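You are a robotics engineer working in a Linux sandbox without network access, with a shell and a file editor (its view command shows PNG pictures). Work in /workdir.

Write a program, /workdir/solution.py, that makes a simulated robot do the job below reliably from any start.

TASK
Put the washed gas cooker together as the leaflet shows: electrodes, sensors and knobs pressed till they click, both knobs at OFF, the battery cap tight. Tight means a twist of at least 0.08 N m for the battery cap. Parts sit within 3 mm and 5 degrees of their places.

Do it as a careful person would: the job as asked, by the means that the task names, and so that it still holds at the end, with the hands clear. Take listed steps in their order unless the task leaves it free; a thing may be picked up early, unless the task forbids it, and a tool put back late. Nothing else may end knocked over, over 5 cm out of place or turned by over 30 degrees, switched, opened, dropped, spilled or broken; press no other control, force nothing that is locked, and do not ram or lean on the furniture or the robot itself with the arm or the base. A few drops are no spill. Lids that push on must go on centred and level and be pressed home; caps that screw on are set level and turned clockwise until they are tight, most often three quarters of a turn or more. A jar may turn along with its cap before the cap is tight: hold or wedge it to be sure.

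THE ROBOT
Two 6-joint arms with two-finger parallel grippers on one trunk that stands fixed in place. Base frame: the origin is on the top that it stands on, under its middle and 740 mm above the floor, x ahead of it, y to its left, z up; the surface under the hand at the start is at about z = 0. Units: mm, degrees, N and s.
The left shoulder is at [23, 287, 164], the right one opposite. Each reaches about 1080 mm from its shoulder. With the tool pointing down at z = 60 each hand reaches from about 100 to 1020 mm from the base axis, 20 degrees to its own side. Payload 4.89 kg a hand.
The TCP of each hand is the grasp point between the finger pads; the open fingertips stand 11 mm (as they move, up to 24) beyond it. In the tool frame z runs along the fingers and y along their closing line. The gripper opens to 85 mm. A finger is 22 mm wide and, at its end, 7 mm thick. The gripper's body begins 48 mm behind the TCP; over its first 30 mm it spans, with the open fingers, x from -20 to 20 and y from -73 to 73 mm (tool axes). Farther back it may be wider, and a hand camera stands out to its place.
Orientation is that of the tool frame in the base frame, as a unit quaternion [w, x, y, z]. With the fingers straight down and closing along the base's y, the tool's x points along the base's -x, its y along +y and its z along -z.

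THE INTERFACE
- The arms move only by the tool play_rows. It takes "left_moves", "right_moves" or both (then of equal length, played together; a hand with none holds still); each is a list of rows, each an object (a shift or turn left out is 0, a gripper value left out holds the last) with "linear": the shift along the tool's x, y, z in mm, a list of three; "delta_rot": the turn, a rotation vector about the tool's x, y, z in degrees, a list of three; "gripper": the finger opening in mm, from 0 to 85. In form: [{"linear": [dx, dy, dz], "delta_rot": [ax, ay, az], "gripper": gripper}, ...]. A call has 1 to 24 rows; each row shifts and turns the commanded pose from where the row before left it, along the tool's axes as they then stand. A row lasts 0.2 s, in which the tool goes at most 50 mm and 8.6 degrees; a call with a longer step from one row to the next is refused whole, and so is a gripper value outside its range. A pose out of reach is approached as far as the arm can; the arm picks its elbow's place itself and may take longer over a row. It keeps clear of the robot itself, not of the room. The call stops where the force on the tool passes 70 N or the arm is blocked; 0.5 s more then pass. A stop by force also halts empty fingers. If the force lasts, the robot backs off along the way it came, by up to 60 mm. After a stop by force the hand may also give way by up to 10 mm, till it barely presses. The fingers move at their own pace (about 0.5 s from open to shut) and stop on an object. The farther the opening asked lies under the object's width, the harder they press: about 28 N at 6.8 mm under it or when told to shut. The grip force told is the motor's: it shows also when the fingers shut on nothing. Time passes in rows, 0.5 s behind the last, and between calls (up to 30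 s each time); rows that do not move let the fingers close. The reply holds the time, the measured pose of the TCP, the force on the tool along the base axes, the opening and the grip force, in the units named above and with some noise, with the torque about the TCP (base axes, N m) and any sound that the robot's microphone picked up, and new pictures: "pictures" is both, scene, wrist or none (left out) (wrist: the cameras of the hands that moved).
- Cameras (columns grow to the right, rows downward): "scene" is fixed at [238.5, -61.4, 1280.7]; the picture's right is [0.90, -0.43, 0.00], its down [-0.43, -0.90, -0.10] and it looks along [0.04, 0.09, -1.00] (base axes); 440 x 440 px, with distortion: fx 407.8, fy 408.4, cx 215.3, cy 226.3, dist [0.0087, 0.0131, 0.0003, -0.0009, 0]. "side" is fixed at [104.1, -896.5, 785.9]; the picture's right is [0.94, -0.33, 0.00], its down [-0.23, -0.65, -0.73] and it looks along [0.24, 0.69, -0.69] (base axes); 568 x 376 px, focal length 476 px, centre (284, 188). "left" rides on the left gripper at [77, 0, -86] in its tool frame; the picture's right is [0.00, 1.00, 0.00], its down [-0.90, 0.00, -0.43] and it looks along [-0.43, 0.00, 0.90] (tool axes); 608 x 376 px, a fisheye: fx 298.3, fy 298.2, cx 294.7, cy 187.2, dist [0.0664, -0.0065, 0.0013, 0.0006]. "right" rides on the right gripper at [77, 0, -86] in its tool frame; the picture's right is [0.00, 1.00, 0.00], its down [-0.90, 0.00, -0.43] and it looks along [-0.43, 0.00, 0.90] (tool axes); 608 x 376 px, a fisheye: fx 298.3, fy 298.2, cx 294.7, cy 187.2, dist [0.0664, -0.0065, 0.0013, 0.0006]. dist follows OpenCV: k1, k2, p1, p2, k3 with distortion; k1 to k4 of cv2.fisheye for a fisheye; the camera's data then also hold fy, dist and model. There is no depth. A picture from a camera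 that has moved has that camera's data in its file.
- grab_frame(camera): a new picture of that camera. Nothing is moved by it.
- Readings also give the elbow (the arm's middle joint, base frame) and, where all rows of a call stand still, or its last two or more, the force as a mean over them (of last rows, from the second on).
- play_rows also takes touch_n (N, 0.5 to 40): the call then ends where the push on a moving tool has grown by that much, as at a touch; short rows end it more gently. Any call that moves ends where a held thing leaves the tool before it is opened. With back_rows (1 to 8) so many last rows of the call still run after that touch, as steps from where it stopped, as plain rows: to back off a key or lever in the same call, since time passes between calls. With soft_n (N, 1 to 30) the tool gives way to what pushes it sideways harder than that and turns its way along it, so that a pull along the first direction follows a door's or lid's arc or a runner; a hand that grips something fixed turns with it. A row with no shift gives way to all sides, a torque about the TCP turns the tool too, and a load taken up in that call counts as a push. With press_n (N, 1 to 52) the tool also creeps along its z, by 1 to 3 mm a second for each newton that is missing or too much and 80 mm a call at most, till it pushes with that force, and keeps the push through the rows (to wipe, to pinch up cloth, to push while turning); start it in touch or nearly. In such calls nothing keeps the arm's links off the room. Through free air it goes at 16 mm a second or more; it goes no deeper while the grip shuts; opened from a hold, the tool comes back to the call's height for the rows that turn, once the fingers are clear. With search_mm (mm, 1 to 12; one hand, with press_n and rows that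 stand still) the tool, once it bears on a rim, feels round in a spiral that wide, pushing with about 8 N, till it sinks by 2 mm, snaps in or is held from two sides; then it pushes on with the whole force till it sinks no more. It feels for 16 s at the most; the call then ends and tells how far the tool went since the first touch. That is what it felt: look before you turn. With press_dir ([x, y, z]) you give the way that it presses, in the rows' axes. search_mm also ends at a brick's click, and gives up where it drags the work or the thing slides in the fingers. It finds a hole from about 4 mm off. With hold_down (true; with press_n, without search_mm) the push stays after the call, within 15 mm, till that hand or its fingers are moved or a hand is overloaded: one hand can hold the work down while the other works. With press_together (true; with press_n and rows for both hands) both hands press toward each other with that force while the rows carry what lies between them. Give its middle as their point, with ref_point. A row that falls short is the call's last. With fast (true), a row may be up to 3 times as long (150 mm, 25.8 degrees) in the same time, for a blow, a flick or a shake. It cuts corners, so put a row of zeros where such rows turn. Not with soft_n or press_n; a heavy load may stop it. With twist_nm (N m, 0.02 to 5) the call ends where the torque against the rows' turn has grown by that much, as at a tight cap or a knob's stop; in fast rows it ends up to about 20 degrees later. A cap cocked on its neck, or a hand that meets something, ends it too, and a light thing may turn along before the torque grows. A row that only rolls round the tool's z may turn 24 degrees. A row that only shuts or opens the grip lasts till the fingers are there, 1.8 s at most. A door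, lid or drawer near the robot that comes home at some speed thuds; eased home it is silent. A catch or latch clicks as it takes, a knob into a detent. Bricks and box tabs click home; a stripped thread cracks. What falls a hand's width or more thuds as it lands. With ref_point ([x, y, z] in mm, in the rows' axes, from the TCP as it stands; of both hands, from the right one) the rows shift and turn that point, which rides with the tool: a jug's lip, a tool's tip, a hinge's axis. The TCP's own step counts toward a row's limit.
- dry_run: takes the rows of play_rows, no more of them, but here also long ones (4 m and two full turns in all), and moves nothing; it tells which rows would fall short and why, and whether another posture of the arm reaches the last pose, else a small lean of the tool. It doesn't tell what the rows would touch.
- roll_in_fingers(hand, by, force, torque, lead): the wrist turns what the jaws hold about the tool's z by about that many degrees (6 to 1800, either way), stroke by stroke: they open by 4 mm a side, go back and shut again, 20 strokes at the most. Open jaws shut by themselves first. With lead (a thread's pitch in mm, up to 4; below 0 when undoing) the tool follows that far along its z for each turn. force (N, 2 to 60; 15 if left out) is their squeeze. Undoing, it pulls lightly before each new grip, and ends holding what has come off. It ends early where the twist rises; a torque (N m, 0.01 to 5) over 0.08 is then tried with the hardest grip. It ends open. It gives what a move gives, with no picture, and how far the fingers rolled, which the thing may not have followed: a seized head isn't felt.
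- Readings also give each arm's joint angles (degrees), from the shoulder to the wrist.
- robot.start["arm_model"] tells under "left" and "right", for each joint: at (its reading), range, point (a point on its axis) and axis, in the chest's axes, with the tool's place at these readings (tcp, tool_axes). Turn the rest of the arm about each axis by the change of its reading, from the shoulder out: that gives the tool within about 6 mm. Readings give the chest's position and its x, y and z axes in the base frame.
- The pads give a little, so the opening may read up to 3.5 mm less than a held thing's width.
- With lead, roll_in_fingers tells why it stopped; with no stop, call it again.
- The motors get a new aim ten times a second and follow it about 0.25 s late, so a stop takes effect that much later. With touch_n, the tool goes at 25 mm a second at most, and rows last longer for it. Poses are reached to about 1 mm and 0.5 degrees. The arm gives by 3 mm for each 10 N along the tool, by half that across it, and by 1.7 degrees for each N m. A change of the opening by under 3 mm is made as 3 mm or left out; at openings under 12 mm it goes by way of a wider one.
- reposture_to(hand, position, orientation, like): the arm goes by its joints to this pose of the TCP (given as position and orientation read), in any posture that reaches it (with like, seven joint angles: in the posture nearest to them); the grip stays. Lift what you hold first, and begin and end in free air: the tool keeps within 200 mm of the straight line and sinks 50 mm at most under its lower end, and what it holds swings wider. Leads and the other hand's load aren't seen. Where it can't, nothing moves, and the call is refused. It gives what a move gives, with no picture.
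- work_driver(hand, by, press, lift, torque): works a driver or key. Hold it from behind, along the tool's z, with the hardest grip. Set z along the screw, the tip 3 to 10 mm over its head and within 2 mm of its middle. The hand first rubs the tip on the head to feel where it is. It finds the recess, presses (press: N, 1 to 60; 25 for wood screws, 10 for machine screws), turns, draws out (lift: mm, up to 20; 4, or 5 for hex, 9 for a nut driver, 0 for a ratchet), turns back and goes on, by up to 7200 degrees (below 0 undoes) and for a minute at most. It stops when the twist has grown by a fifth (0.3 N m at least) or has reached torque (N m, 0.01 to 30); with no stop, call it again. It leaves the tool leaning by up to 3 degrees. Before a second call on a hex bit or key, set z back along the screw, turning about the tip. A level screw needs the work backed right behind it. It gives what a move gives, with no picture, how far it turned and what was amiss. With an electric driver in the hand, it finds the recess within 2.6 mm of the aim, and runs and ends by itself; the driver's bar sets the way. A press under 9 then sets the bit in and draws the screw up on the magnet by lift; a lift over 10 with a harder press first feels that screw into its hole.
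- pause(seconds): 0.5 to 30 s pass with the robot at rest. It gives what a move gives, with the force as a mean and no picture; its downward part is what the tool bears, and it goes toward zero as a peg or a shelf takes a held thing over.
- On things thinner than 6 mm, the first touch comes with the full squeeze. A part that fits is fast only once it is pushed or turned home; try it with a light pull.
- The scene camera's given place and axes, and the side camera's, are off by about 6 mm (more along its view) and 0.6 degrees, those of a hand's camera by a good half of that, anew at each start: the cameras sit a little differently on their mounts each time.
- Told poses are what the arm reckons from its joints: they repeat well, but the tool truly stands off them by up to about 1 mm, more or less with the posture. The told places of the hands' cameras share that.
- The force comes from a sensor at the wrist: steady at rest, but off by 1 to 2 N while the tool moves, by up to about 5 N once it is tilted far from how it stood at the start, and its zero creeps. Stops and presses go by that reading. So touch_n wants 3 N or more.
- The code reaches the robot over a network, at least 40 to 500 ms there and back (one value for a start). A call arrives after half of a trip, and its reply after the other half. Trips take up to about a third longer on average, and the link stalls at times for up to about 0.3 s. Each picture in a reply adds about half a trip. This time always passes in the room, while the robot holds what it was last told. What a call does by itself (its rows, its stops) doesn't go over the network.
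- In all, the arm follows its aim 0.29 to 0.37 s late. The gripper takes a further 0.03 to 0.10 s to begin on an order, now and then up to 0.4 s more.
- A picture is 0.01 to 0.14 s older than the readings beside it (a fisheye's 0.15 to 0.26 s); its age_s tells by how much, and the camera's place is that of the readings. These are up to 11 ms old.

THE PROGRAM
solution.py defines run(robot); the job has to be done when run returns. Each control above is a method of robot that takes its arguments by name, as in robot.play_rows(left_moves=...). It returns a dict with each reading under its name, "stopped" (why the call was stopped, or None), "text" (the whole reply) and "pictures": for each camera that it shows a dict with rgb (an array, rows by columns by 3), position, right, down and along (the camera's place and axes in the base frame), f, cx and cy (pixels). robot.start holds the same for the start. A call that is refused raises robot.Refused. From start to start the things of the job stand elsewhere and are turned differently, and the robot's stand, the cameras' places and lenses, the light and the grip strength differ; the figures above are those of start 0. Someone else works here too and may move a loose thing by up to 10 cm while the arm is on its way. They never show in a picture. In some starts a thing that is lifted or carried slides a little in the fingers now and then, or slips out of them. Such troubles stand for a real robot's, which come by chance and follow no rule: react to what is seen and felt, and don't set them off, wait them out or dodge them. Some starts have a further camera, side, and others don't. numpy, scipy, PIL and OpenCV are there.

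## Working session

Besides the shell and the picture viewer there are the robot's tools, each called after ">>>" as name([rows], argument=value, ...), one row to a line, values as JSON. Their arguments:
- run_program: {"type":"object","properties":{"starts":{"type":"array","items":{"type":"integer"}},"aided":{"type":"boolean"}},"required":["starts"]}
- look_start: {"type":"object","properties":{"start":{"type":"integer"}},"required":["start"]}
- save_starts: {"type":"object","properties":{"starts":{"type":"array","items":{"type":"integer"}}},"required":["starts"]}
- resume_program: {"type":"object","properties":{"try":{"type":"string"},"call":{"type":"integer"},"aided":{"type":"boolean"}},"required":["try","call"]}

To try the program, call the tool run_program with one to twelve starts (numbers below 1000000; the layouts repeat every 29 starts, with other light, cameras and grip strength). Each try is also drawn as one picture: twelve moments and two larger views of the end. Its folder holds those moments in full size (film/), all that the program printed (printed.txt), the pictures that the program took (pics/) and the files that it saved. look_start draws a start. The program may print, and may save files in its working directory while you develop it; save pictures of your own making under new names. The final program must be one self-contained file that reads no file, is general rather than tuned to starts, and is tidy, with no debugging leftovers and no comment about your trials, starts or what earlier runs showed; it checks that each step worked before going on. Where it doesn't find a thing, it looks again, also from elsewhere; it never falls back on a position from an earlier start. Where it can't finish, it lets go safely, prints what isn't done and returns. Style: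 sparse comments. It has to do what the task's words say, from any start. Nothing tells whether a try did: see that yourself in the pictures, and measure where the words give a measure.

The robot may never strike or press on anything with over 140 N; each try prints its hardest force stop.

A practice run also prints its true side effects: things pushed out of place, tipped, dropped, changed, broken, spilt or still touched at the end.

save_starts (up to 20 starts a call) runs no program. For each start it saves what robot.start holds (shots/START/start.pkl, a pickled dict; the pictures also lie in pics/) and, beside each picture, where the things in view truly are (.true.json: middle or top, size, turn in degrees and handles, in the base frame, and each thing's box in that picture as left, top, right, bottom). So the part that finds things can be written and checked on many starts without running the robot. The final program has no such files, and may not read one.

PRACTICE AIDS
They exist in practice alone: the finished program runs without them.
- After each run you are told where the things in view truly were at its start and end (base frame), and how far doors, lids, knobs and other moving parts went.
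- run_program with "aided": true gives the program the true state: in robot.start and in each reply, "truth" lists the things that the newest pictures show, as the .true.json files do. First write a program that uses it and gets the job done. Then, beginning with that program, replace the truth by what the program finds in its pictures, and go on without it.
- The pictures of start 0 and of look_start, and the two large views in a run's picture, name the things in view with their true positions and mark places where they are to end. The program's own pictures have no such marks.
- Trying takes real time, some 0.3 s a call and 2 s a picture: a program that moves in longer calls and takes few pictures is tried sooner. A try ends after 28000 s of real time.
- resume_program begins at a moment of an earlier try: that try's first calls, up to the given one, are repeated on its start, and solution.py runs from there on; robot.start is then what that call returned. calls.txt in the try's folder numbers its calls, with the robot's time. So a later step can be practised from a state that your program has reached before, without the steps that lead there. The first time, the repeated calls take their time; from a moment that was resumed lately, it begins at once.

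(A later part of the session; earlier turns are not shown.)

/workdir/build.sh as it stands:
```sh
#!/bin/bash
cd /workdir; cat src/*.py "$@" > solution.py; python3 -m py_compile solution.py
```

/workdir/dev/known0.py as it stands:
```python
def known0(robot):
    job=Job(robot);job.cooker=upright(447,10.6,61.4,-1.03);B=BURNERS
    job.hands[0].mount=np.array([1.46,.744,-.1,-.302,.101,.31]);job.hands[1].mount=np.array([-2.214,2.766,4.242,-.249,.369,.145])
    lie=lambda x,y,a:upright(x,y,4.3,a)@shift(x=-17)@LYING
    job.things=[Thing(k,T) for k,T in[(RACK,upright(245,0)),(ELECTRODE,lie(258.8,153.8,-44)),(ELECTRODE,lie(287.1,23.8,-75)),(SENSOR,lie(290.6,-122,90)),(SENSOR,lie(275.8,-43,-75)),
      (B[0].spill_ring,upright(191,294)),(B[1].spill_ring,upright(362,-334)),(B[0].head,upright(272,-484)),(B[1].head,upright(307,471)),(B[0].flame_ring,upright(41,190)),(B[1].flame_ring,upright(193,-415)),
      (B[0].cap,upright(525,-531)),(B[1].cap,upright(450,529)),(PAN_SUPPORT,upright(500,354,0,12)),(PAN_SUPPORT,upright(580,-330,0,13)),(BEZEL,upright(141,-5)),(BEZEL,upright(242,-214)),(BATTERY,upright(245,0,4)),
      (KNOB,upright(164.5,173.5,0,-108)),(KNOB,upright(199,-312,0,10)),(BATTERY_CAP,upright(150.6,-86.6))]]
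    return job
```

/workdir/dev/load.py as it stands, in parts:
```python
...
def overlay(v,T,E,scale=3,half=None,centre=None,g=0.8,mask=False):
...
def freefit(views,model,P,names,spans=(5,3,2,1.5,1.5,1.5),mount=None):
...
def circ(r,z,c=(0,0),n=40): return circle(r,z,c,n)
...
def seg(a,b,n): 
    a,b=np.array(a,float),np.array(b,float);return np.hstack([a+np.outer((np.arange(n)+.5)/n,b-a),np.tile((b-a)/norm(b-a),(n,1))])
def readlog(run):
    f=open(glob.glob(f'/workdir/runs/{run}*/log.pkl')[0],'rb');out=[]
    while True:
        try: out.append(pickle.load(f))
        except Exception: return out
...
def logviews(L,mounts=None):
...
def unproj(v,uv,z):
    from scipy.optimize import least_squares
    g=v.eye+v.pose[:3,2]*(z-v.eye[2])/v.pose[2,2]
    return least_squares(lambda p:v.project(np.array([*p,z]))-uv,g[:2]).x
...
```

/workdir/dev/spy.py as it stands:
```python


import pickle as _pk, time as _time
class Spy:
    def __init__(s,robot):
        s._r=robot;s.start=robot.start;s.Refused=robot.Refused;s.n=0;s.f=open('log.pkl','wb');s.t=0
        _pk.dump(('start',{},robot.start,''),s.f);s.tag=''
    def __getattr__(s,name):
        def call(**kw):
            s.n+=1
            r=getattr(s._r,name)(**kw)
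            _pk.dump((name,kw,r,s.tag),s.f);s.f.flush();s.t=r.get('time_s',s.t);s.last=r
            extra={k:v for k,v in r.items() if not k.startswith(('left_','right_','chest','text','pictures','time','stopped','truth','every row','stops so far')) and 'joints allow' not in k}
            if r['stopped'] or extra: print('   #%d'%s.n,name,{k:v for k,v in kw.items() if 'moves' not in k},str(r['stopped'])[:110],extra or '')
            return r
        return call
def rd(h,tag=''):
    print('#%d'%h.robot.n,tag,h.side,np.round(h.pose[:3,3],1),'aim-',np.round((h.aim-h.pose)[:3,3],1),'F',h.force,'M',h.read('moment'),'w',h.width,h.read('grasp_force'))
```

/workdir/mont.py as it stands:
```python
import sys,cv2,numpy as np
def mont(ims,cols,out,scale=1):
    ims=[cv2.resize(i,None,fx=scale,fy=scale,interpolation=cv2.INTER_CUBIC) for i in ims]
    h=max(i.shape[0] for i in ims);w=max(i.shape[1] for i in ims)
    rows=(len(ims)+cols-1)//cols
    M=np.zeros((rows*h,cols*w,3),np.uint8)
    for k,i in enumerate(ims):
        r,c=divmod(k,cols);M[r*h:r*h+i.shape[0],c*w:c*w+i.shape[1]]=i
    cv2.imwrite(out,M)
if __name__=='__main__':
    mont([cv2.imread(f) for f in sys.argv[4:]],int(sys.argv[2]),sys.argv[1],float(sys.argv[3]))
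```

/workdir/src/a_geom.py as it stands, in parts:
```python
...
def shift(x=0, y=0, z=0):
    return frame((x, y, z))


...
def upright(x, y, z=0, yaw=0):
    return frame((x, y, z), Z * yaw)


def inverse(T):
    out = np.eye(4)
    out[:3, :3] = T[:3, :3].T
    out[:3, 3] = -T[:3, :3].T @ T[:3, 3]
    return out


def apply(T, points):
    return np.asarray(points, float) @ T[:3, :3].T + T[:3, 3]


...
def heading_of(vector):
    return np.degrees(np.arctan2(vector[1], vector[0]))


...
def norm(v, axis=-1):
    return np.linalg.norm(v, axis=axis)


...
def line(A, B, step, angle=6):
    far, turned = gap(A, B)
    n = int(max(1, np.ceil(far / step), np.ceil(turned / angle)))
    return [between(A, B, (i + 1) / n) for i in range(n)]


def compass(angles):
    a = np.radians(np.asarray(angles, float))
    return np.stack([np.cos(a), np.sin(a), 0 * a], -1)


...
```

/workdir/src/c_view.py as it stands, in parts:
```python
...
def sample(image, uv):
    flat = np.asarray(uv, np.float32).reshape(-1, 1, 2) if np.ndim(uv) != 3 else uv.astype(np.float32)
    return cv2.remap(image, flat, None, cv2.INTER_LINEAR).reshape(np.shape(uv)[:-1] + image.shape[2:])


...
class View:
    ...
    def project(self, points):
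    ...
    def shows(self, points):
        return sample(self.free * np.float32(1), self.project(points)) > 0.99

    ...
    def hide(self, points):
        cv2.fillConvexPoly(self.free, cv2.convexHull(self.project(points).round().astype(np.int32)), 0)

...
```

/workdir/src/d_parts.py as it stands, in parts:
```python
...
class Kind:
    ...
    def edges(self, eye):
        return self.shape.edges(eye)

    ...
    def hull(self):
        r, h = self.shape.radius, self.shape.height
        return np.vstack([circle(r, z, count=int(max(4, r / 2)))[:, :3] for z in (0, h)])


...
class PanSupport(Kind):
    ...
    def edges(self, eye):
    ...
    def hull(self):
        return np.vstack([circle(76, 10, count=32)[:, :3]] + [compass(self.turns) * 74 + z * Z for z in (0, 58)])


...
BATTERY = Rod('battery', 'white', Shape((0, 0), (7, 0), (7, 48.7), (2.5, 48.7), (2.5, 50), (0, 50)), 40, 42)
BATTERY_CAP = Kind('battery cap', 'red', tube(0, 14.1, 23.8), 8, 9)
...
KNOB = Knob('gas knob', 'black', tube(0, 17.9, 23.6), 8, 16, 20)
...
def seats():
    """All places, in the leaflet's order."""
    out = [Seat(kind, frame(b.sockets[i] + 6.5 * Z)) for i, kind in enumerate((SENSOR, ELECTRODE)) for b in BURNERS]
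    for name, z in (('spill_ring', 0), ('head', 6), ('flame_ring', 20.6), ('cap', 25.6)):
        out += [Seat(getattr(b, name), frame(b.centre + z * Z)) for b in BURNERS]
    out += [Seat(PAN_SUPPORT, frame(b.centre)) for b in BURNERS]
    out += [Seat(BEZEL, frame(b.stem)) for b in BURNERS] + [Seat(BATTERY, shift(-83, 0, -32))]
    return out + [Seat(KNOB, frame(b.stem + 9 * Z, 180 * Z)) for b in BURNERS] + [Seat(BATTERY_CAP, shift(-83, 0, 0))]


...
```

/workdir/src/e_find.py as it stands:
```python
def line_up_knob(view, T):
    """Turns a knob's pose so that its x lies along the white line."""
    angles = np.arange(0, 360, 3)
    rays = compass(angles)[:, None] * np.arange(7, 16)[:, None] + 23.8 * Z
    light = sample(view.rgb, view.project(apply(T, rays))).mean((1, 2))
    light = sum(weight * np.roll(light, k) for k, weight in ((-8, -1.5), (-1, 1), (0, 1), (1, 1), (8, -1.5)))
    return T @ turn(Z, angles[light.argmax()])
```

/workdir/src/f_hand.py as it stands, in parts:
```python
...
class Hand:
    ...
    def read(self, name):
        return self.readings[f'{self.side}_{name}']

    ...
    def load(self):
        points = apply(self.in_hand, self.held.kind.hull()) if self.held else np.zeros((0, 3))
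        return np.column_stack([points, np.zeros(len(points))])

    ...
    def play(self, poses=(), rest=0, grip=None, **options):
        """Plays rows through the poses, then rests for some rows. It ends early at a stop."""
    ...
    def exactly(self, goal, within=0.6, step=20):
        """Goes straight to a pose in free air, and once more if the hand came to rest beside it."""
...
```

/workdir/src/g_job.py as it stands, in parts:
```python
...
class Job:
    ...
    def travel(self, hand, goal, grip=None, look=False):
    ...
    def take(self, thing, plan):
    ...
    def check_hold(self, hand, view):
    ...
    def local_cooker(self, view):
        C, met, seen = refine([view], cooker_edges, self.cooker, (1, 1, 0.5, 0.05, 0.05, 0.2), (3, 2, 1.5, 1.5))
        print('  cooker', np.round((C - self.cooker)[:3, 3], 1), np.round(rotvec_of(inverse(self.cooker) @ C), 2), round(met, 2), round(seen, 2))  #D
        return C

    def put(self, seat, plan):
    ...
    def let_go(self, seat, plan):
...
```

View /workdir/runs/009_start0/film.png

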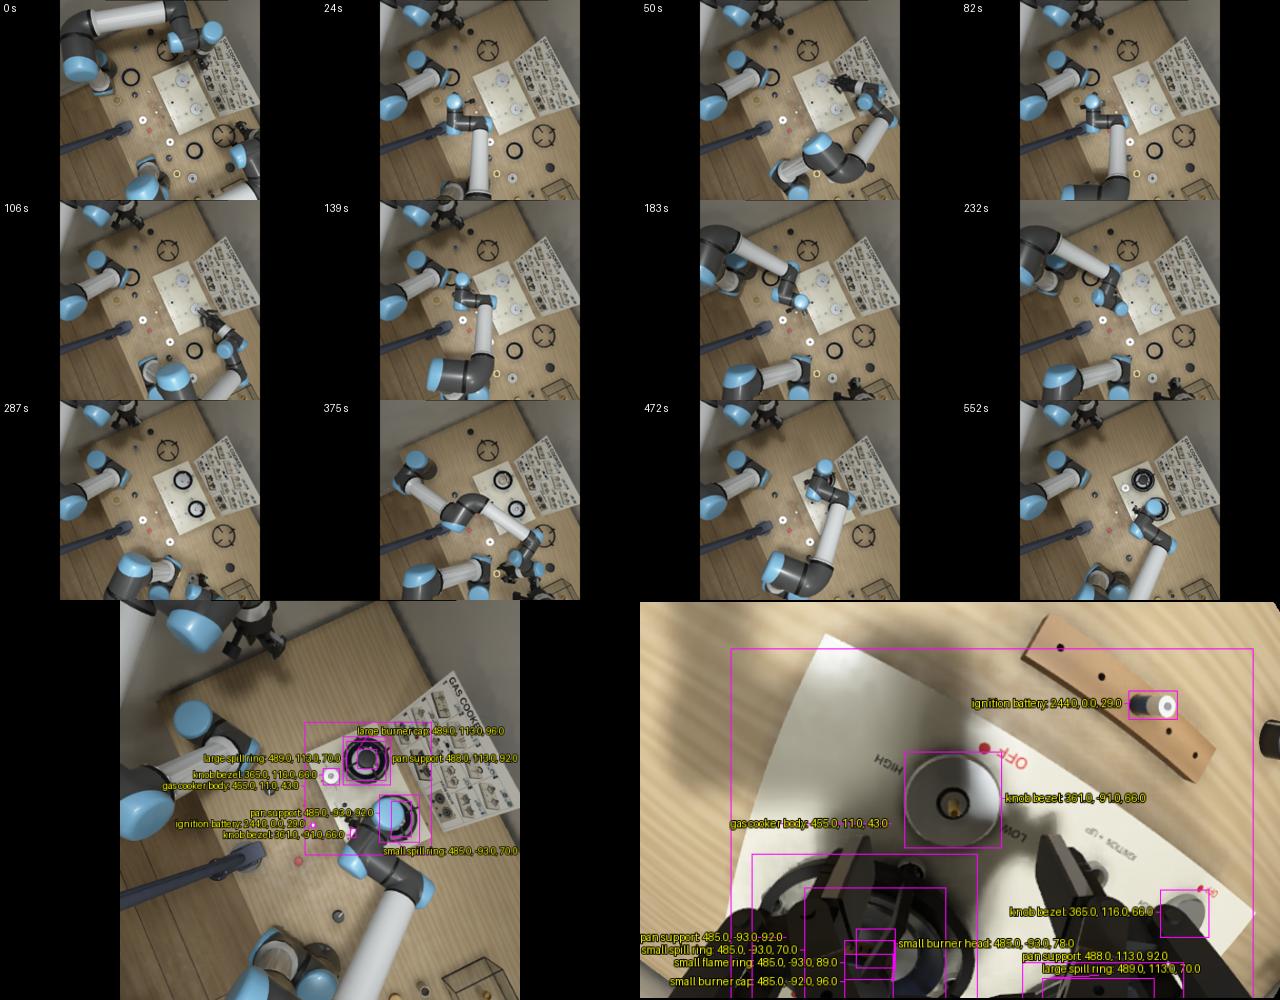

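```bash
cd /workdir && cat > dev/t9.py <<'E'
exec(open('/workdir/dev/load.py').read())
L=readlog('009');M={'left':np.array([1.46,.744,-.1,-.302,.101,.31]),'right':np.array([-2.214,2.766,4.242,-.249,.369,.145])}
V=logviews(L,M);C=upright(447,10.6,61.4,-1.03)
ims=[]
for p in [(-83,103,20),(-83,-103,20),(-83,0,5)]:
    P=apply(C,p)
    c=[v for v in V if v.shows(P[None])[0]]
    c.sort(key=lambda v:norm(v.eye-P))
    for v in c[:4]:
        print(p,v.n,np.round(apply(inverse(C),v.eye)-p))
        ims.append(overlay(v,C,np.array([[*(np.array(p)+[-14,0,0]),0,0,0]]),scale=5,half=30,centre=P))
cv2.imwrite('/tmp/a.png',np.vstack([np.hstack(ims[i*4:i*4+4]) for i in range(3)]))
E
timeout 200 python3 dev/t9.py; tail -5 runs/009_start0/calls.txt; cat start0/pics/000_left.json | head -40
```

```text
(-83, 103, 20) 249 [-50. -52. 116.]
(-83, 103, 20) 119 [-21. -38. 137.]
(-83, 103, 20) 254 [-49. -52. 141.]
(-83, 103, 20) 225 [  7.  -2. 161.]
(-83, -103, 20) 261 [-44. -28. 130.]
(-83, -103, 20) 266 [-44. -28. 149.]
(-83, -103, 20) 237 [  8.  -2. 162.]
(-83, -103, 20) 54 [161. -99. 142.]
(-83, 0, 5) 249 [-50.  51. 131.]
(-83, 0, 5) 124 [-60.  25. 150.]
(-83, 0, 5) 119 [-21.  65. 152.]
(-83, 0, 5) 254 [-49.  51. 156.]
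262 544.3 s play_rows
263 546.6 s play_rows
264 548.8 s play_rows
265 550.5 s play_rows
266 552.2 s play_rows
{"position": [465.7, 147.2, 428.3], "right": [-0.0002, 1.0, -0.0005], "down": [0.902, 0.0003, 0.4317], "along": [0.4317, -0.0003, -0.902], "f": 298.3, "cx": 294.7, "cy": 187.2, "fy": 298.2, "dist": [0.0664, -0.0065, 0.0013, 0.0006], "model": "fisheye", "age_s": 0.228}
```

View /tmp/a.png

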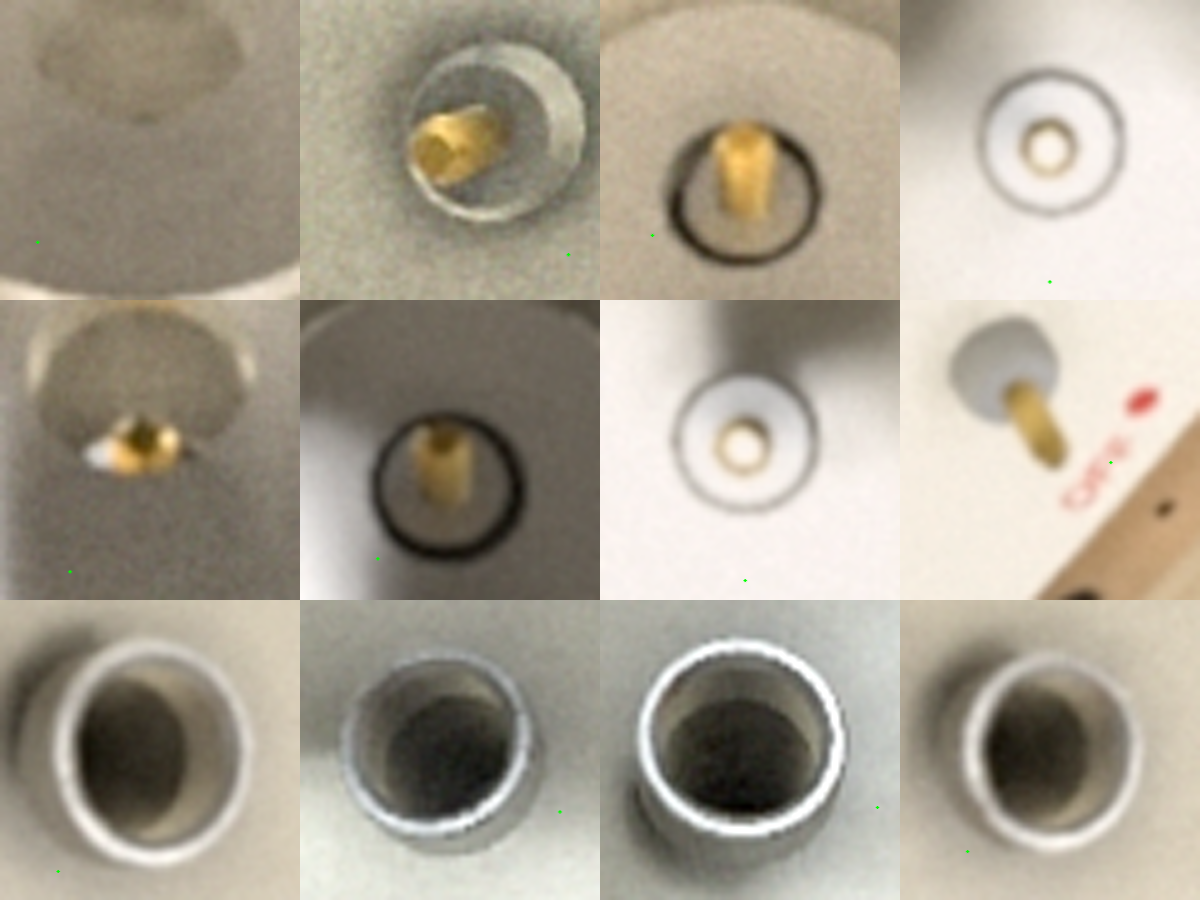

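```bash
cd /workdir && sed -i 's/Seat(BATTERY, shift(-83, 0, -32))/Seat(BATTERY, shift(-83, 0, -30))/' src/d_parts.py && cat > dev/e4.py <<'E'
def run(robot):
    robot=Spy(robot);job=known0(robot)
    for seat in job.seats:
        thing=next(t for t in job.things if t.kind is seat.kind and not t.seated);goal=job.cooker@seat.pose
        if seat.kind not in(BATTERY,BATTERY_CAP,KNOB):
            thing.pose,thing.seated,seat.thing=goal,True,thing;continue
        print('==',seat.kind.name,'#',robot.n,robot.t)
        robot.tag=seat.kind.name
        if seat.kind is BATTERY: thing.pose=upright(244.3,0,4)
        plan=job.plan(thing,goal);job.take(thing,plan);hand=plan.hand;kind=seat.kind
        if kind is BATTERY_CAP:
            place = inverse(job.cooker) @ plan.end
            view = job.travel(hand, shift(z=50) @ job.cooker @ place @ inverse(hand.in_hand), look=True)
            job.check_hold(hand, view);view.hide(apply(hand.pose @ hand.in_hand, kind.hull()))
            P = job.local_cooker(view) @ place @ inverse(hand.in_hand)
            hand.exactly(shift(z=24) @ P, step=10)
            r = hand.play(line(hand.aim, shift(z=-4) @ P, 1), touch_n=3)
            print('  down', np.round((hand.pose - P)[:3, 3], 1), hand.force)
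            hand.play(rest=6,press_n=4);hand.aim=hand.pose
            print('  pressed', np.round((hand.pose - P)[:3, 3], 1), hand.force,hand.joints)
            return
        P=job.put(seat,plan);job.let_go(seat,plan)
E
./build.sh dev/spy.py dev/known0.py dev/e4.py
```

```text
(no output)
```

>>> resume_program(try="009_start0", call=266, aided=true)

```text
start 0: the program crashed; ended at 605 s after 26 calls; force stops 0; side effects: none; picture: runs/010_start0/film.png
truly, at the start (base frame, mm): gas cooker body middle [455.0, 11.0, 43.0], turned -91.0 degrees; large spill ring middle [190.0, 294.0, 8.0], turned 101.0 degrees; large burner head middle [272.0, -484.0, 10.0], turned 13.0 degrees; large flame ring middle [40.0, 190.0, 6.0], turned -7.0 degrees; large burner cap middle [525.0, -531.0, 7.0], turned -2.0 degrees; pan support middle [500.0, 354.0, 30.0], turned -168.0 degrees; knob bezel middle [140.0, -5.0, 4.0], turned -41.0 degrees; small spill ring middle [362.0, -334.0, 8.0], turned -120.0 degrees; small burner head middle [307.0, 471.0, 10.0], turned 83.0 degrees; small flame ring middle [193.0, -415.0, 6.0], turned -15.0 degrees; small burner cap middle [450.0, 529.0, 7.0], turned -156.0 degrees; pan support middle [580.0, -330.0, 30.0], turned 13.0 degrees; knob bezel middle [242.0, -214.0, 4.0], turned 176.0 degrees; ignition battery middle [244.0, 0.0, 29.0], turned -90.0 degrees; white spark electrode middle [257.0, 154.0, 5.0], turned 135.0 degrees; copper flame sensor middle [289.0, -122.0, 5.0], turned -90.0 degrees
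truly, at the end (base frame, mm): gas cooker body middle [455.0, 11.0, 43.0], turned -91.0 degrees; large spill ring middle [489.0, 113.0, 70.0], turned 40.0 degrees; large burner head middle [488.0, 114.0, 78.0], turned 56.0 degrees; large burner cap middle [489.0, 113.0, 96.0], turned 26.0 degrees; pan support middle [488.0, 113.0, 92.0], turned 179.0 degrees; knob bezel middle [365.0, 116.0, 66.0], turned -42.0 degrees; small spill ring middle [485.0, -93.0, 70.0], turned -136.0 degrees; small burner head middle [485.0, -93.0, 78.0], turned 126.0 degrees; small flame ring middle [485.0, -93.0, 89.0], turned 165.0 degrees; small burner cap middle [485.0, -92.0, 96.0], turned 142.0 degrees; pan support middle [485.0, -93.0, 92.0], turned -1.0 degrees; knob bezel middle [361.0, -91.0, 66.0], turned -170.0 degrees; ignition battery middle [363.0, 13.0, 57.0], turned -91.0 degrees; white spark electrode middle [516.0, 140.0, 86.0], turned 64.0 degrees; copper flame sensor middle [515.0, 86.0, 86.0], turned 33.0 degrees; gas knob middle [365.0, 115.0, 83.0], turned -86.0 degrees
== battery # 0 0
  plan battery right 0.0 [-69. 166.   0.] 7.8
  look [244.4  -0.3   4. ] [0.4 0. ] 0.73 1.0
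  at [-0.5 -0.3 -0.4] [-1.  -0.3  0.1]
  shut [-0.5 -0.3 -0.6] [-0.8  0.1  1. ] 13.9
  lifted [-0.4  0.8 -0.8] 13.9
  in hand [-0.1  0.2 -0. ] [ 0.3  0.  -0. ] 0.58 0.56
  cooker [-0.7 -0.1 -0.2] [-0.02 -0.01 -0.02] 0.45 0.5
   #9 play_rows {'touch_n': 4} stopped in row 12 (right hand): the force on the tool changed by as much as was asked; the commanded pose now  
  down [0.5 0.8 0.8] [-0.4 -1.3  0.7]
  pressed [0.5 0.7 0.7] [-1.1 -1.2  5.8] 13.9
  cooker [-0.6  0.  -0.2] [-0.03 -0.01 -0.04] 0.42 0.5
  seated [0.3 0.8 1.2] [ 0.6 -0.6 -0. ] 0.69 1.0
== gas knob # 12 573.9
  plan gas knob right 5.5 [-142.   87.   28.] 14.0
  look [164.1 172.    0. ] [1.6 9.8] 0.59 1.0
  knob line -117.93131920094346
  at [ 0.5 -0.3  0.4] [-0.6 -0.3  0.3]
  shut [ 0.5 -0.3  0.1] [-0.5 -0.6  0.3] 38.4
  lifted [-1.2 -0.1 -0.4] 38.4
  in hand [-0.4 -0.8  0.5] [ 0.2 -0.7 -0.8] 0.42 0.71
  cooker [-0.5  0.1  0.1] [-0.02 -0.01 -0.03] 0.47 0.35
   #21 play_rows {'touch_n': 4} stopped in row 4 (right hand): the force on the tool changed by as much as was asked; the commanded pose now l 
  down [-0.3 -0.2 13.3] [-0.4  0.  -0.8]
   #22 play_rows {'press_n': 20, 'press_dir': [0.36608612555098036, 0.0032721105112797355, 0.9305752210175563]} None {'heard': 'snap'}
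  pressed [-0.8 -1.9  0.8] [ -6.1 -11.   20.6] 38.4
  cooker [-0.6 -0.   0.1] [-0.03 -0.01 -0.1 ] 0.42 0.38
  seated [3.  2.6 2.4] [ 0.4 -2.2  2.9] 0.81 1.0
== gas knob # 24 596.9
  plan gas knob right 5.5 [159.  58. -31.] 14.1
  look [ 198.1 -311.4   -0. ] [1.1 8. ] 0.25 1.0
Traceback (most recent call last):
  File "solution.py", line 1087, in run
    plan=job.plan(thing,goal);job.take(thing,plan);hand=plan.hand;kind=seat.kind
                              ~~~~~~~~^^^^^^^^^^^^
  File "solution.py", line 972, in take
    raise Trouble(f'the {kind.name} is not where it was')
<run_path>.Trouble: the gas knob is not where it was
```

```bash
cd /workdir && cat > dev/t10.py <<'E'
exec(open('/workdir/dev/load.py').read())
L=readlog('010');M={'left':np.array([1.46,.744,-.1,-.302,.101,.31]),'right':np.array([-2.214,2.766,4.242,-.249,.369,.145])}
V=logviews(L,M);C=upright(447,10.6,61.4,-1.03)
for v in V: print(v.n,v.tag)
ims=[]
for v,T in [(V[3],upright(164.1,172,0,-118)),(V[4],None),(V[5],C@upright(-83,103,9.8,180)),(V[6],upright(198.1,-311.4,0,10))]:
    if T is None:
        ims.append(overlay(v,v.tool,np.array([[0,0,0,0,0,0.]]),scale=4,half=80));continue
    ims.append(overlay(v,T,KNOB.edges(apply(inverse(T),v.eye)),scale=4,half=80,g=0.5))
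cv2.imwrite('/tmp/a.png',np.vstack([np.hstack(ims[i*2:i*2+2]) for i in range(2)]))
print([t for t in L[-1][2]['truth'] if 'knob' in t['name']])
E
timeout 200 python3 dev/t10.py
```

```text
0 
1 battery
7 battery
12 battery
13 gas knob
19 gas knob
24 gas knob
26 gas knob
[{'name': 'knob bezel', 'centre': [365.0, 116.0, 66.0], 'size': [54.0, 52.0, 8.0], 'yaw': -42.0, 'tilt': 0, 'foot_top_z': [62.0, 71.0]}, {'name': 'knob bezel', 'centre': [361.0, -91.0, 66.0], 'size': [54.0, 52.0, 8.0], 'yaw': -170.0, 'tilt': 0, 'foot_top_z': [62.0, 71.0]}]
```

View /tmp/a.png

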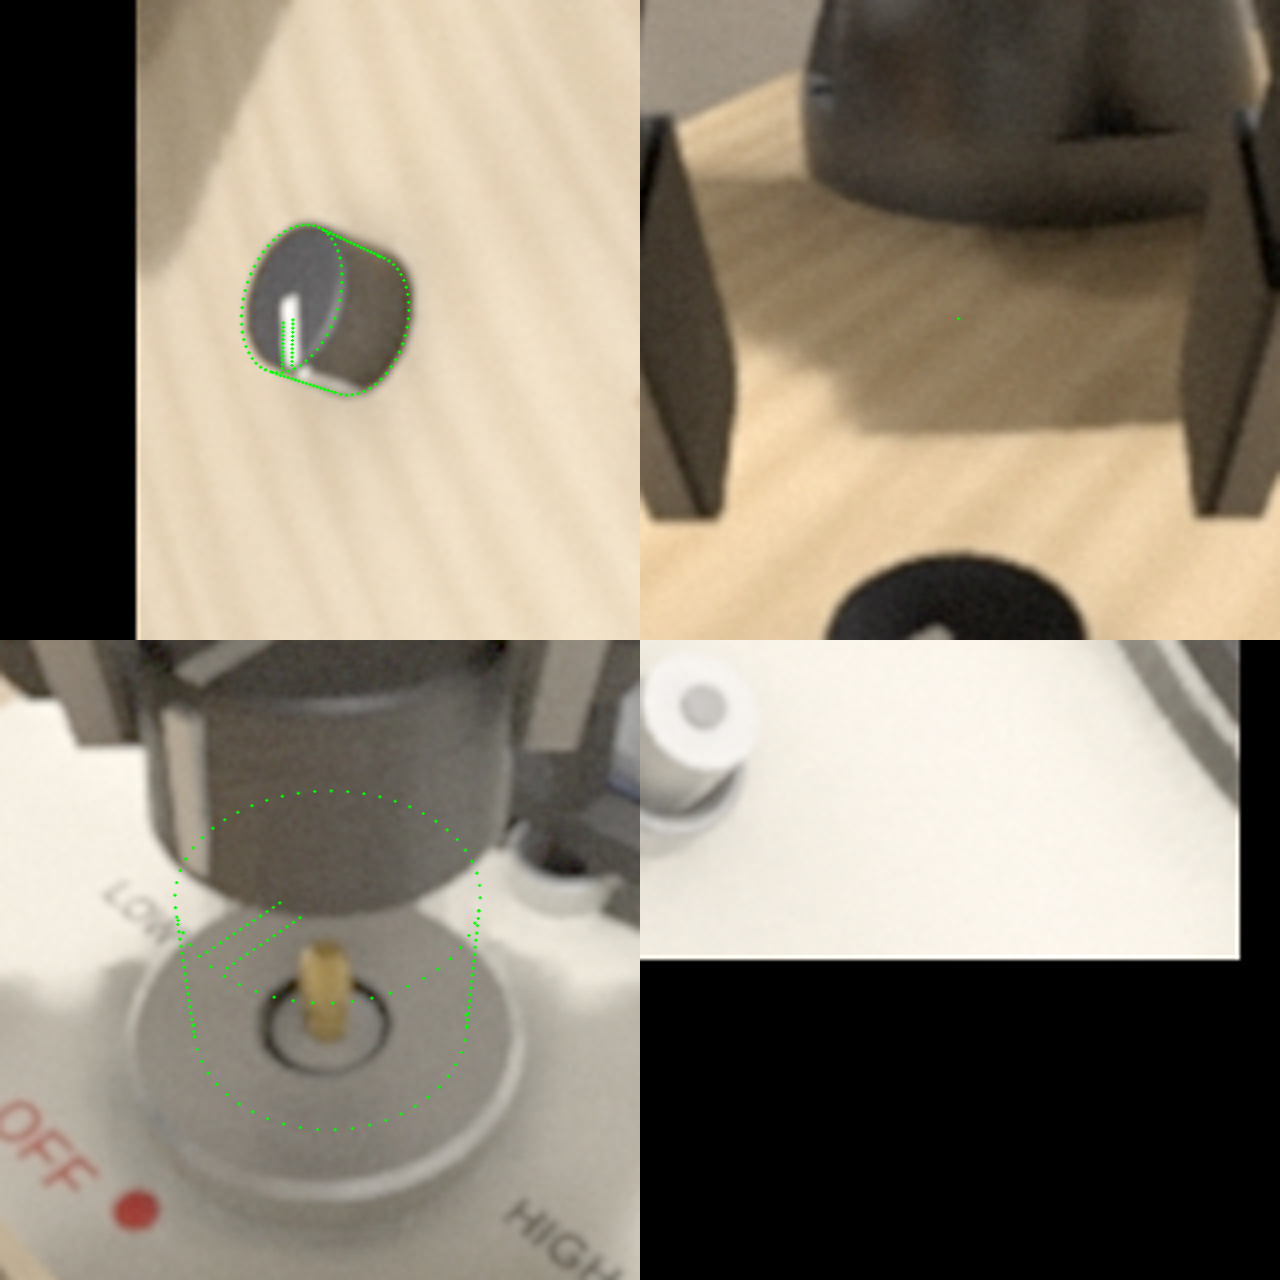

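```bash
cd /workdir && cat > dev/t10.py <<'E'
exec(open('/workdir/dev/load.py').read())
L=readlog('010');M={'left':np.array([1.46,.744,-.1,-.302,.101,.31]),'right':np.array([-2.214,2.766,4.242,-.249,.369,.145])}
V=logviews(L,M);C=upright(447,10.6,61.4,-1.03)
ims=[]
for v,T in [(V[4],upright(164.1,172,0,-118)),(V[5],None),(V[6],C@upright(-83,103,9.8,180)),(V[7],upright(198.1,-311.4,0,10))]:
    if T is None:
        ims.append(overlay(v,v.tool,np.array([[0,0,10,0,0,0.]]),scale=4,half=80));continue
    ims.append(overlay(v,T,KNOB.edges(apply(inverse(T),v.eye)),scale=4,half=80,g=0.5))
cv2.imwrite('/tmp/a.png',np.vstack([np.hstack(ims[i*2:i*2+2]) for i in range(2)]))
seen=set()
for l in L:
  for t in l[2].get('truth',[]):
    if t['name'] in('gas knob',) or 'battery' in t['name']:
        if str(t) not in seen: print(t);seen.add(str(t))
E
timeout 200 python3 dev/t10.py
```

```text
{'name': 'ignition battery', 'centre': [244.0, 0.0, 29.0], 'size': [14.0, 14.0, 50.0], 'yaw': -90.0, 'tilt': 0, 'foot_top_z': [4.0, 54.0]}
{'name': 'ignition battery', 'centre': [244.0, -1.0, 37.0], 'size': [14.0, 14.0, 50.0], 'yaw': -90.0, 'tilt': 0, 'foot_top_z': [12.0, 62.0]}
{'name': 'ignition battery', 'centre': [244.0, -1.0, 79.0], 'size': [14.0, 14.0, 50.0], 'yaw': -90.0, 'tilt': 0, 'foot_top_z': [54.0, 104.0]}
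{'name': 'ignition battery', 'centre': [364.0, 13.0, 121.0], 'size': [14.0, 14.0, 50.0], 'yaw': -91.0, 'tilt': 1, 'foot_top_z': [95.0, 146.0]}
{'name': 'ignition battery', 'centre': [363.0, 13.0, 100.0], 'size': [14.0, 14.0, 50.0], 'yaw': -91.0, 'tilt': 1, 'foot_top_z': [75.0, 126.0]}
{'name': 'ignition battery', 'centre': [363.0, 13.0, 57.0], 'size': [14.0, 14.0, 50.0], 'yaw': -91.0, 'tilt': 1, 'foot_top_z': [32.0, 83.0]}
{'name': 'ignition battery', 'centre': [363.0, 13.0, 57.0], 'size': [14.0, 14.0, 50.0], 'yaw': -91.0, 'tilt': 1, 'foot_top_z': [32.0, 82.0]}
{'name': 'ignition battery', 'centre': [363.0, 13.0, 57.0], 'size': [14.0, 14.0, 50.0], 'yaw': -91.0, 'tilt': 0, 'foot_top_z': [32.0, 82.0]}
```

View /tmp/a.png

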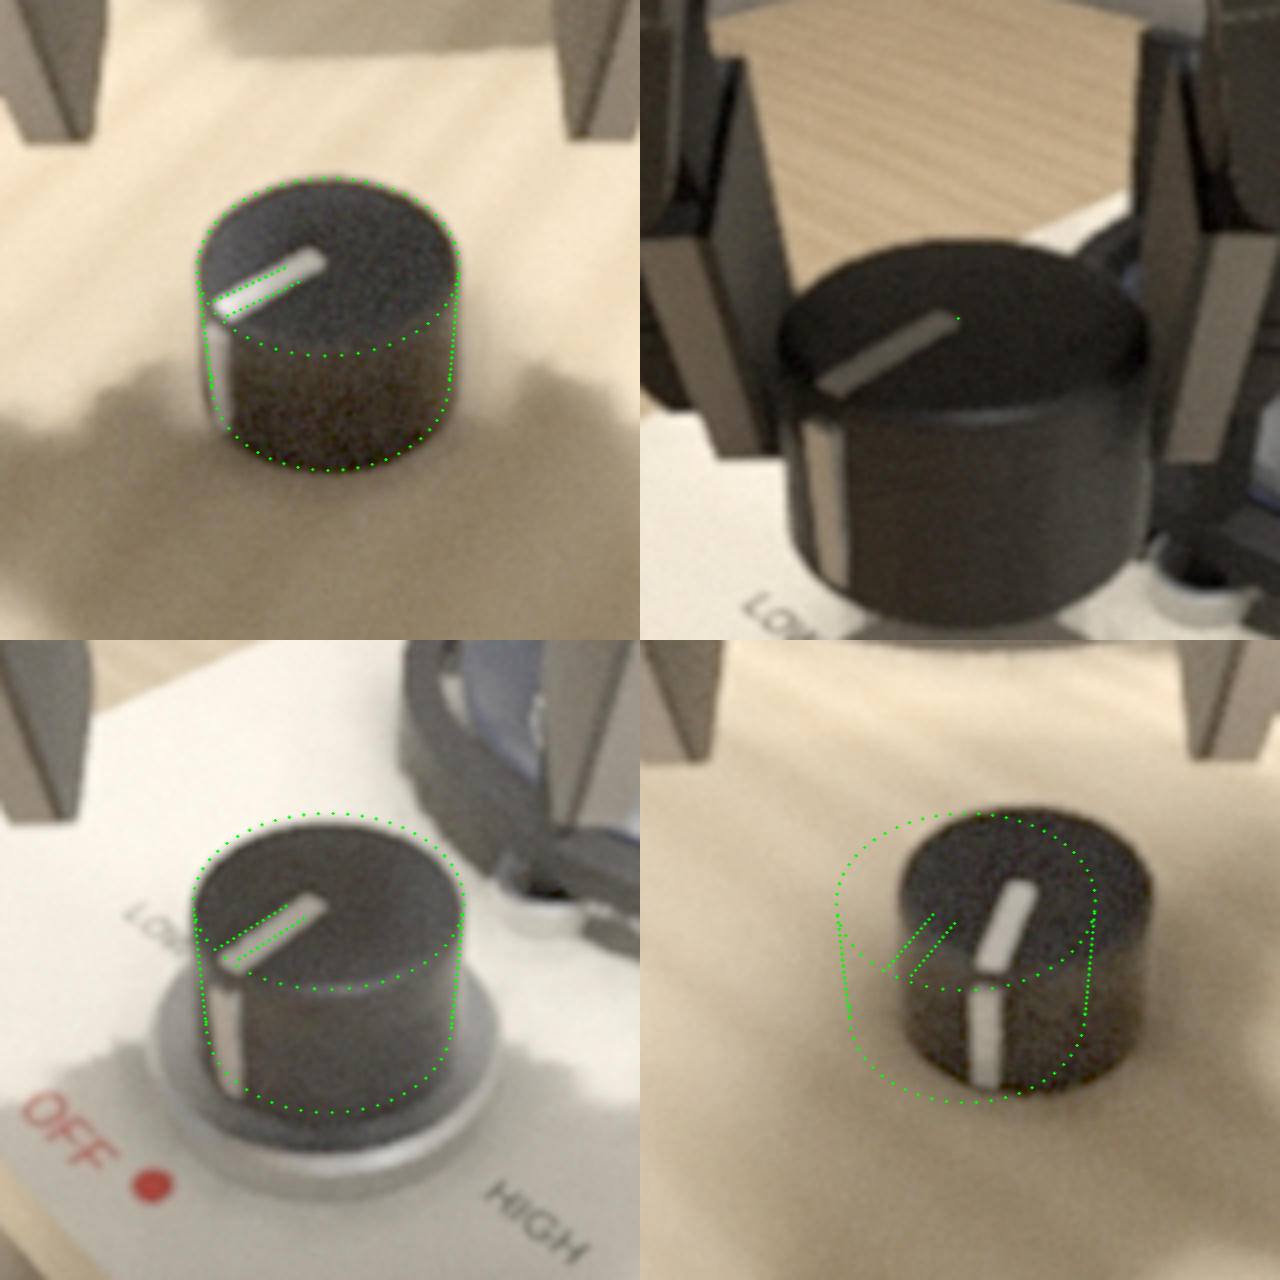

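```bash
cd /workdir && cat > dev/t11.py <<'E'
exec(open('/workdir/dev/load.py').read())
L=readlog('010');M={'left':np.array([1.46,.744,-.1,-.302,.101,.31]),'right':np.array([-2.214,2.766,4.242,-.249,.369,.145])}
V=logviews(L,M);C=upright(447,10.6,61.4,-1.03)
def model(P,eye):
    T=upright(P['x'],P['y'],P['z'],P['a']);e=apply(inverse(T),eye)
    r0,r1,h=P['r0'],P['r1'],P['h'];away=np.hypot(*e[:2]);k=(r1-r0)/h
    phi=np.degrees(np.arccos((r0+k*e[2])/away));he=heading_of(e)
    E=[circ(r1,h,n=60)]
    o=compass(he+np.linspace(-phi,phi,30));E.append(np.hstack([o*r0,np.cross(Z,o)]))
    for o in compass([he-phi,he+phi]): E.append(seg(o*r0,o*r1+Z*h,12))
    for y in(-P['w'],P['w']):
        E.append(seg((2,y,h+P['dz']),(15,y,h+P['dz']),14))
        E.append(seg((r0+k*5+P['dr'],y,5),(r0+k*18+P['dr'],y,18),12))
    return place(T,np.vstack(E))
ims=[]
for v,x,y,z,a in[(V[4],164.1,172,0,-118),(V[7],None,0,0,0),(V[6],*apply(C,(-83.5,103,9.5)),179)]:
    if x is None:
        T=upright(198.1,-311.4,0);uv=v.project(apply(T,np.array([0,0,22.5])))+[-15,1]
        x,y=unproj(v,uv,22.5);a=heading_of(line_up_knob(v,upright(x,y))[:3,0])
    P=dict(x=x,y=y,z=z,a=a,r0=19.3,r1=17.5,h=22.5,w=1.6,dz=.3,dr=.2)
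    freefit([v],model,P,['x','y','a','r0','r1','h','w'],spans=(4,3,2,1.5,1.5,1.5))
    ims.append(overlay(v,np.eye(4),model(P,v.eye),scale=5,half=50,g=.5))
T=None
cv2.imwrite('/tmp/a.png',np.hstack(ims))
E
timeout 200 python3 dev/t11.py; python3 - <<'E'
import glob,json
s=set()
for f in glob.glob('/workdir/runs/010*/pics/*.true.json')+glob.glob('/workdir/shots/*/pics/*.true.json')+glob.glob('/workdir/shots/*/*.true.json'):
    d=json.load(open(f));d=d if isinstance(d,list) else d.get('things',d)
    for t in d:
        if isinstance(t,dict): s.add((t['name'],tuple(t['size'])))
for a in sorted(s): print(a)
E
```

```text
met 0.86 rms 0.2 x=163.60 y=172.83 a=-116.61 r0=19.76 r1=17.88 h=23.10 w=2.18
met 0.86 rms 0.2 x=191.68 y=-305.92 a=21.51 r0=18.77 r1=17.73 h=24.22 w=1.93
met 0.82 rms 0.25 x=364.49 y=114.20 a=180.63 r0=18.86 r1=17.71 h=23.90 w=2.35
('copper flame sensor', (9.0, 9.0, 33.0))
('gas cooker body', (420.0, 278.0, 85.0))
('ignition battery', (14.0, 14.0, 50.0))
('knob bezel', (54.0, 52.0, 8.0))
('large burner cap', (59.0, 59.0, 14.0))
('large burner head', (59.0, 59.0, 20.0))
('large flame ring', (59.0, 59.0, 12.0))
('large spill ring', (127.0, 127.0, 15.0))
('pan support', (153.0, 153.0, 59.0))
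('small burner cap', (45.0, 45.0, 14.0))
('small burner head', (44.0, 44.0, 20.0))
('small flame ring', (44.0, 44.0, 12.0))
('small spill ring', (112.0, 112.0, 15.0))
('white spark electrode', (9.0, 9.0, 33.0))
```

View /tmp/a.png

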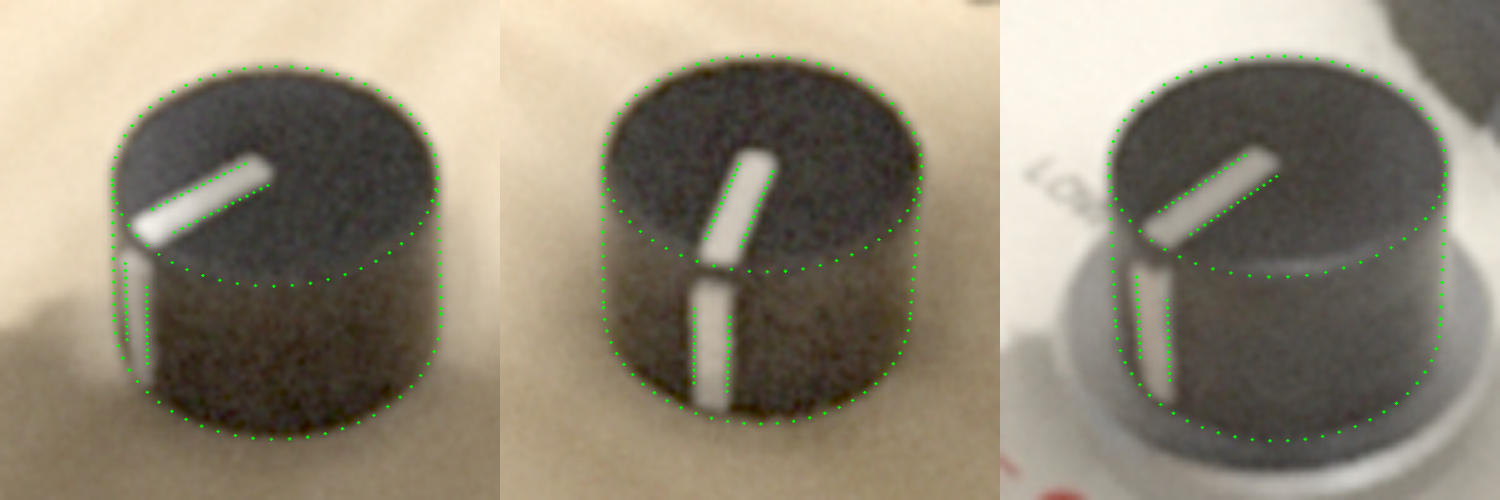

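```bash
cd /workdir && cat >> dev/t11.py <<'E'
def model2(P,eye):
    T=upright(P['x'],P['y'],P['z'],P['a'])
    return place(T,np.vstack([seg((2,y+P['o'],P['h']),(15,y+P['o'],P['h']),24) for y in(-P['w'],P['w'])]))
ims=[]
for v,x,y,z,a in[(V[4],163.6,172.83,0,-116.6),(V[7],191.68,-305.92,0,21.5),(V[6],364.49,114.2,70.9,180.6)]:
    P=dict(x=x,y=y,z=z,a=a,h=24,w=2,o=0)
    freefit([v],model2,P,['a','o','w'],spans=(2,1.5,1.5,1.5,1.5,1.5))
    T=upright(x,y,z+24,a);g=np.stack(np.meshgrid(np.arange(-22,22,.1),np.arange(-22,22,.1)),-1);g=np.dstack([g,0*g[...,0]])
    im=sample(v.rgb,v.project(apply(T,g)));im=(255*(im/im.max())**.6).astype(np.uint8)
    im[[200,240],::3]=(0,255,0);im[::3,220]=(0,255,0)
    ims.append(bgr(im))
cv2.imwrite('/tmp/a.png',np.hstack(ims))
E
timeout 200 python3 dev/t11.py
```

```text
met 0.86 rms 0.2 x=163.60 y=172.83 a=-116.61 r0=19.76 r1=17.88 h=23.10 w=2.18
met 0.86 rms 0.2 x=191.68 y=-305.92 a=21.51 r0=18.77 r1=17.73 h=24.22 w=1.93
met 0.82 rms 0.25 x=364.49 y=114.20 a=180.63 r0=18.86 r1=17.71 h=23.90 w=2.35
met 0.99 rms 0.08 a=-112.78 o=-0.35 w=2.02
met 0.99 rms 0.08 a=22.24 o=-0.33 w=1.96
met 0.99 rms 0.07 a=183.96 o=-0.91 w=1.97
```

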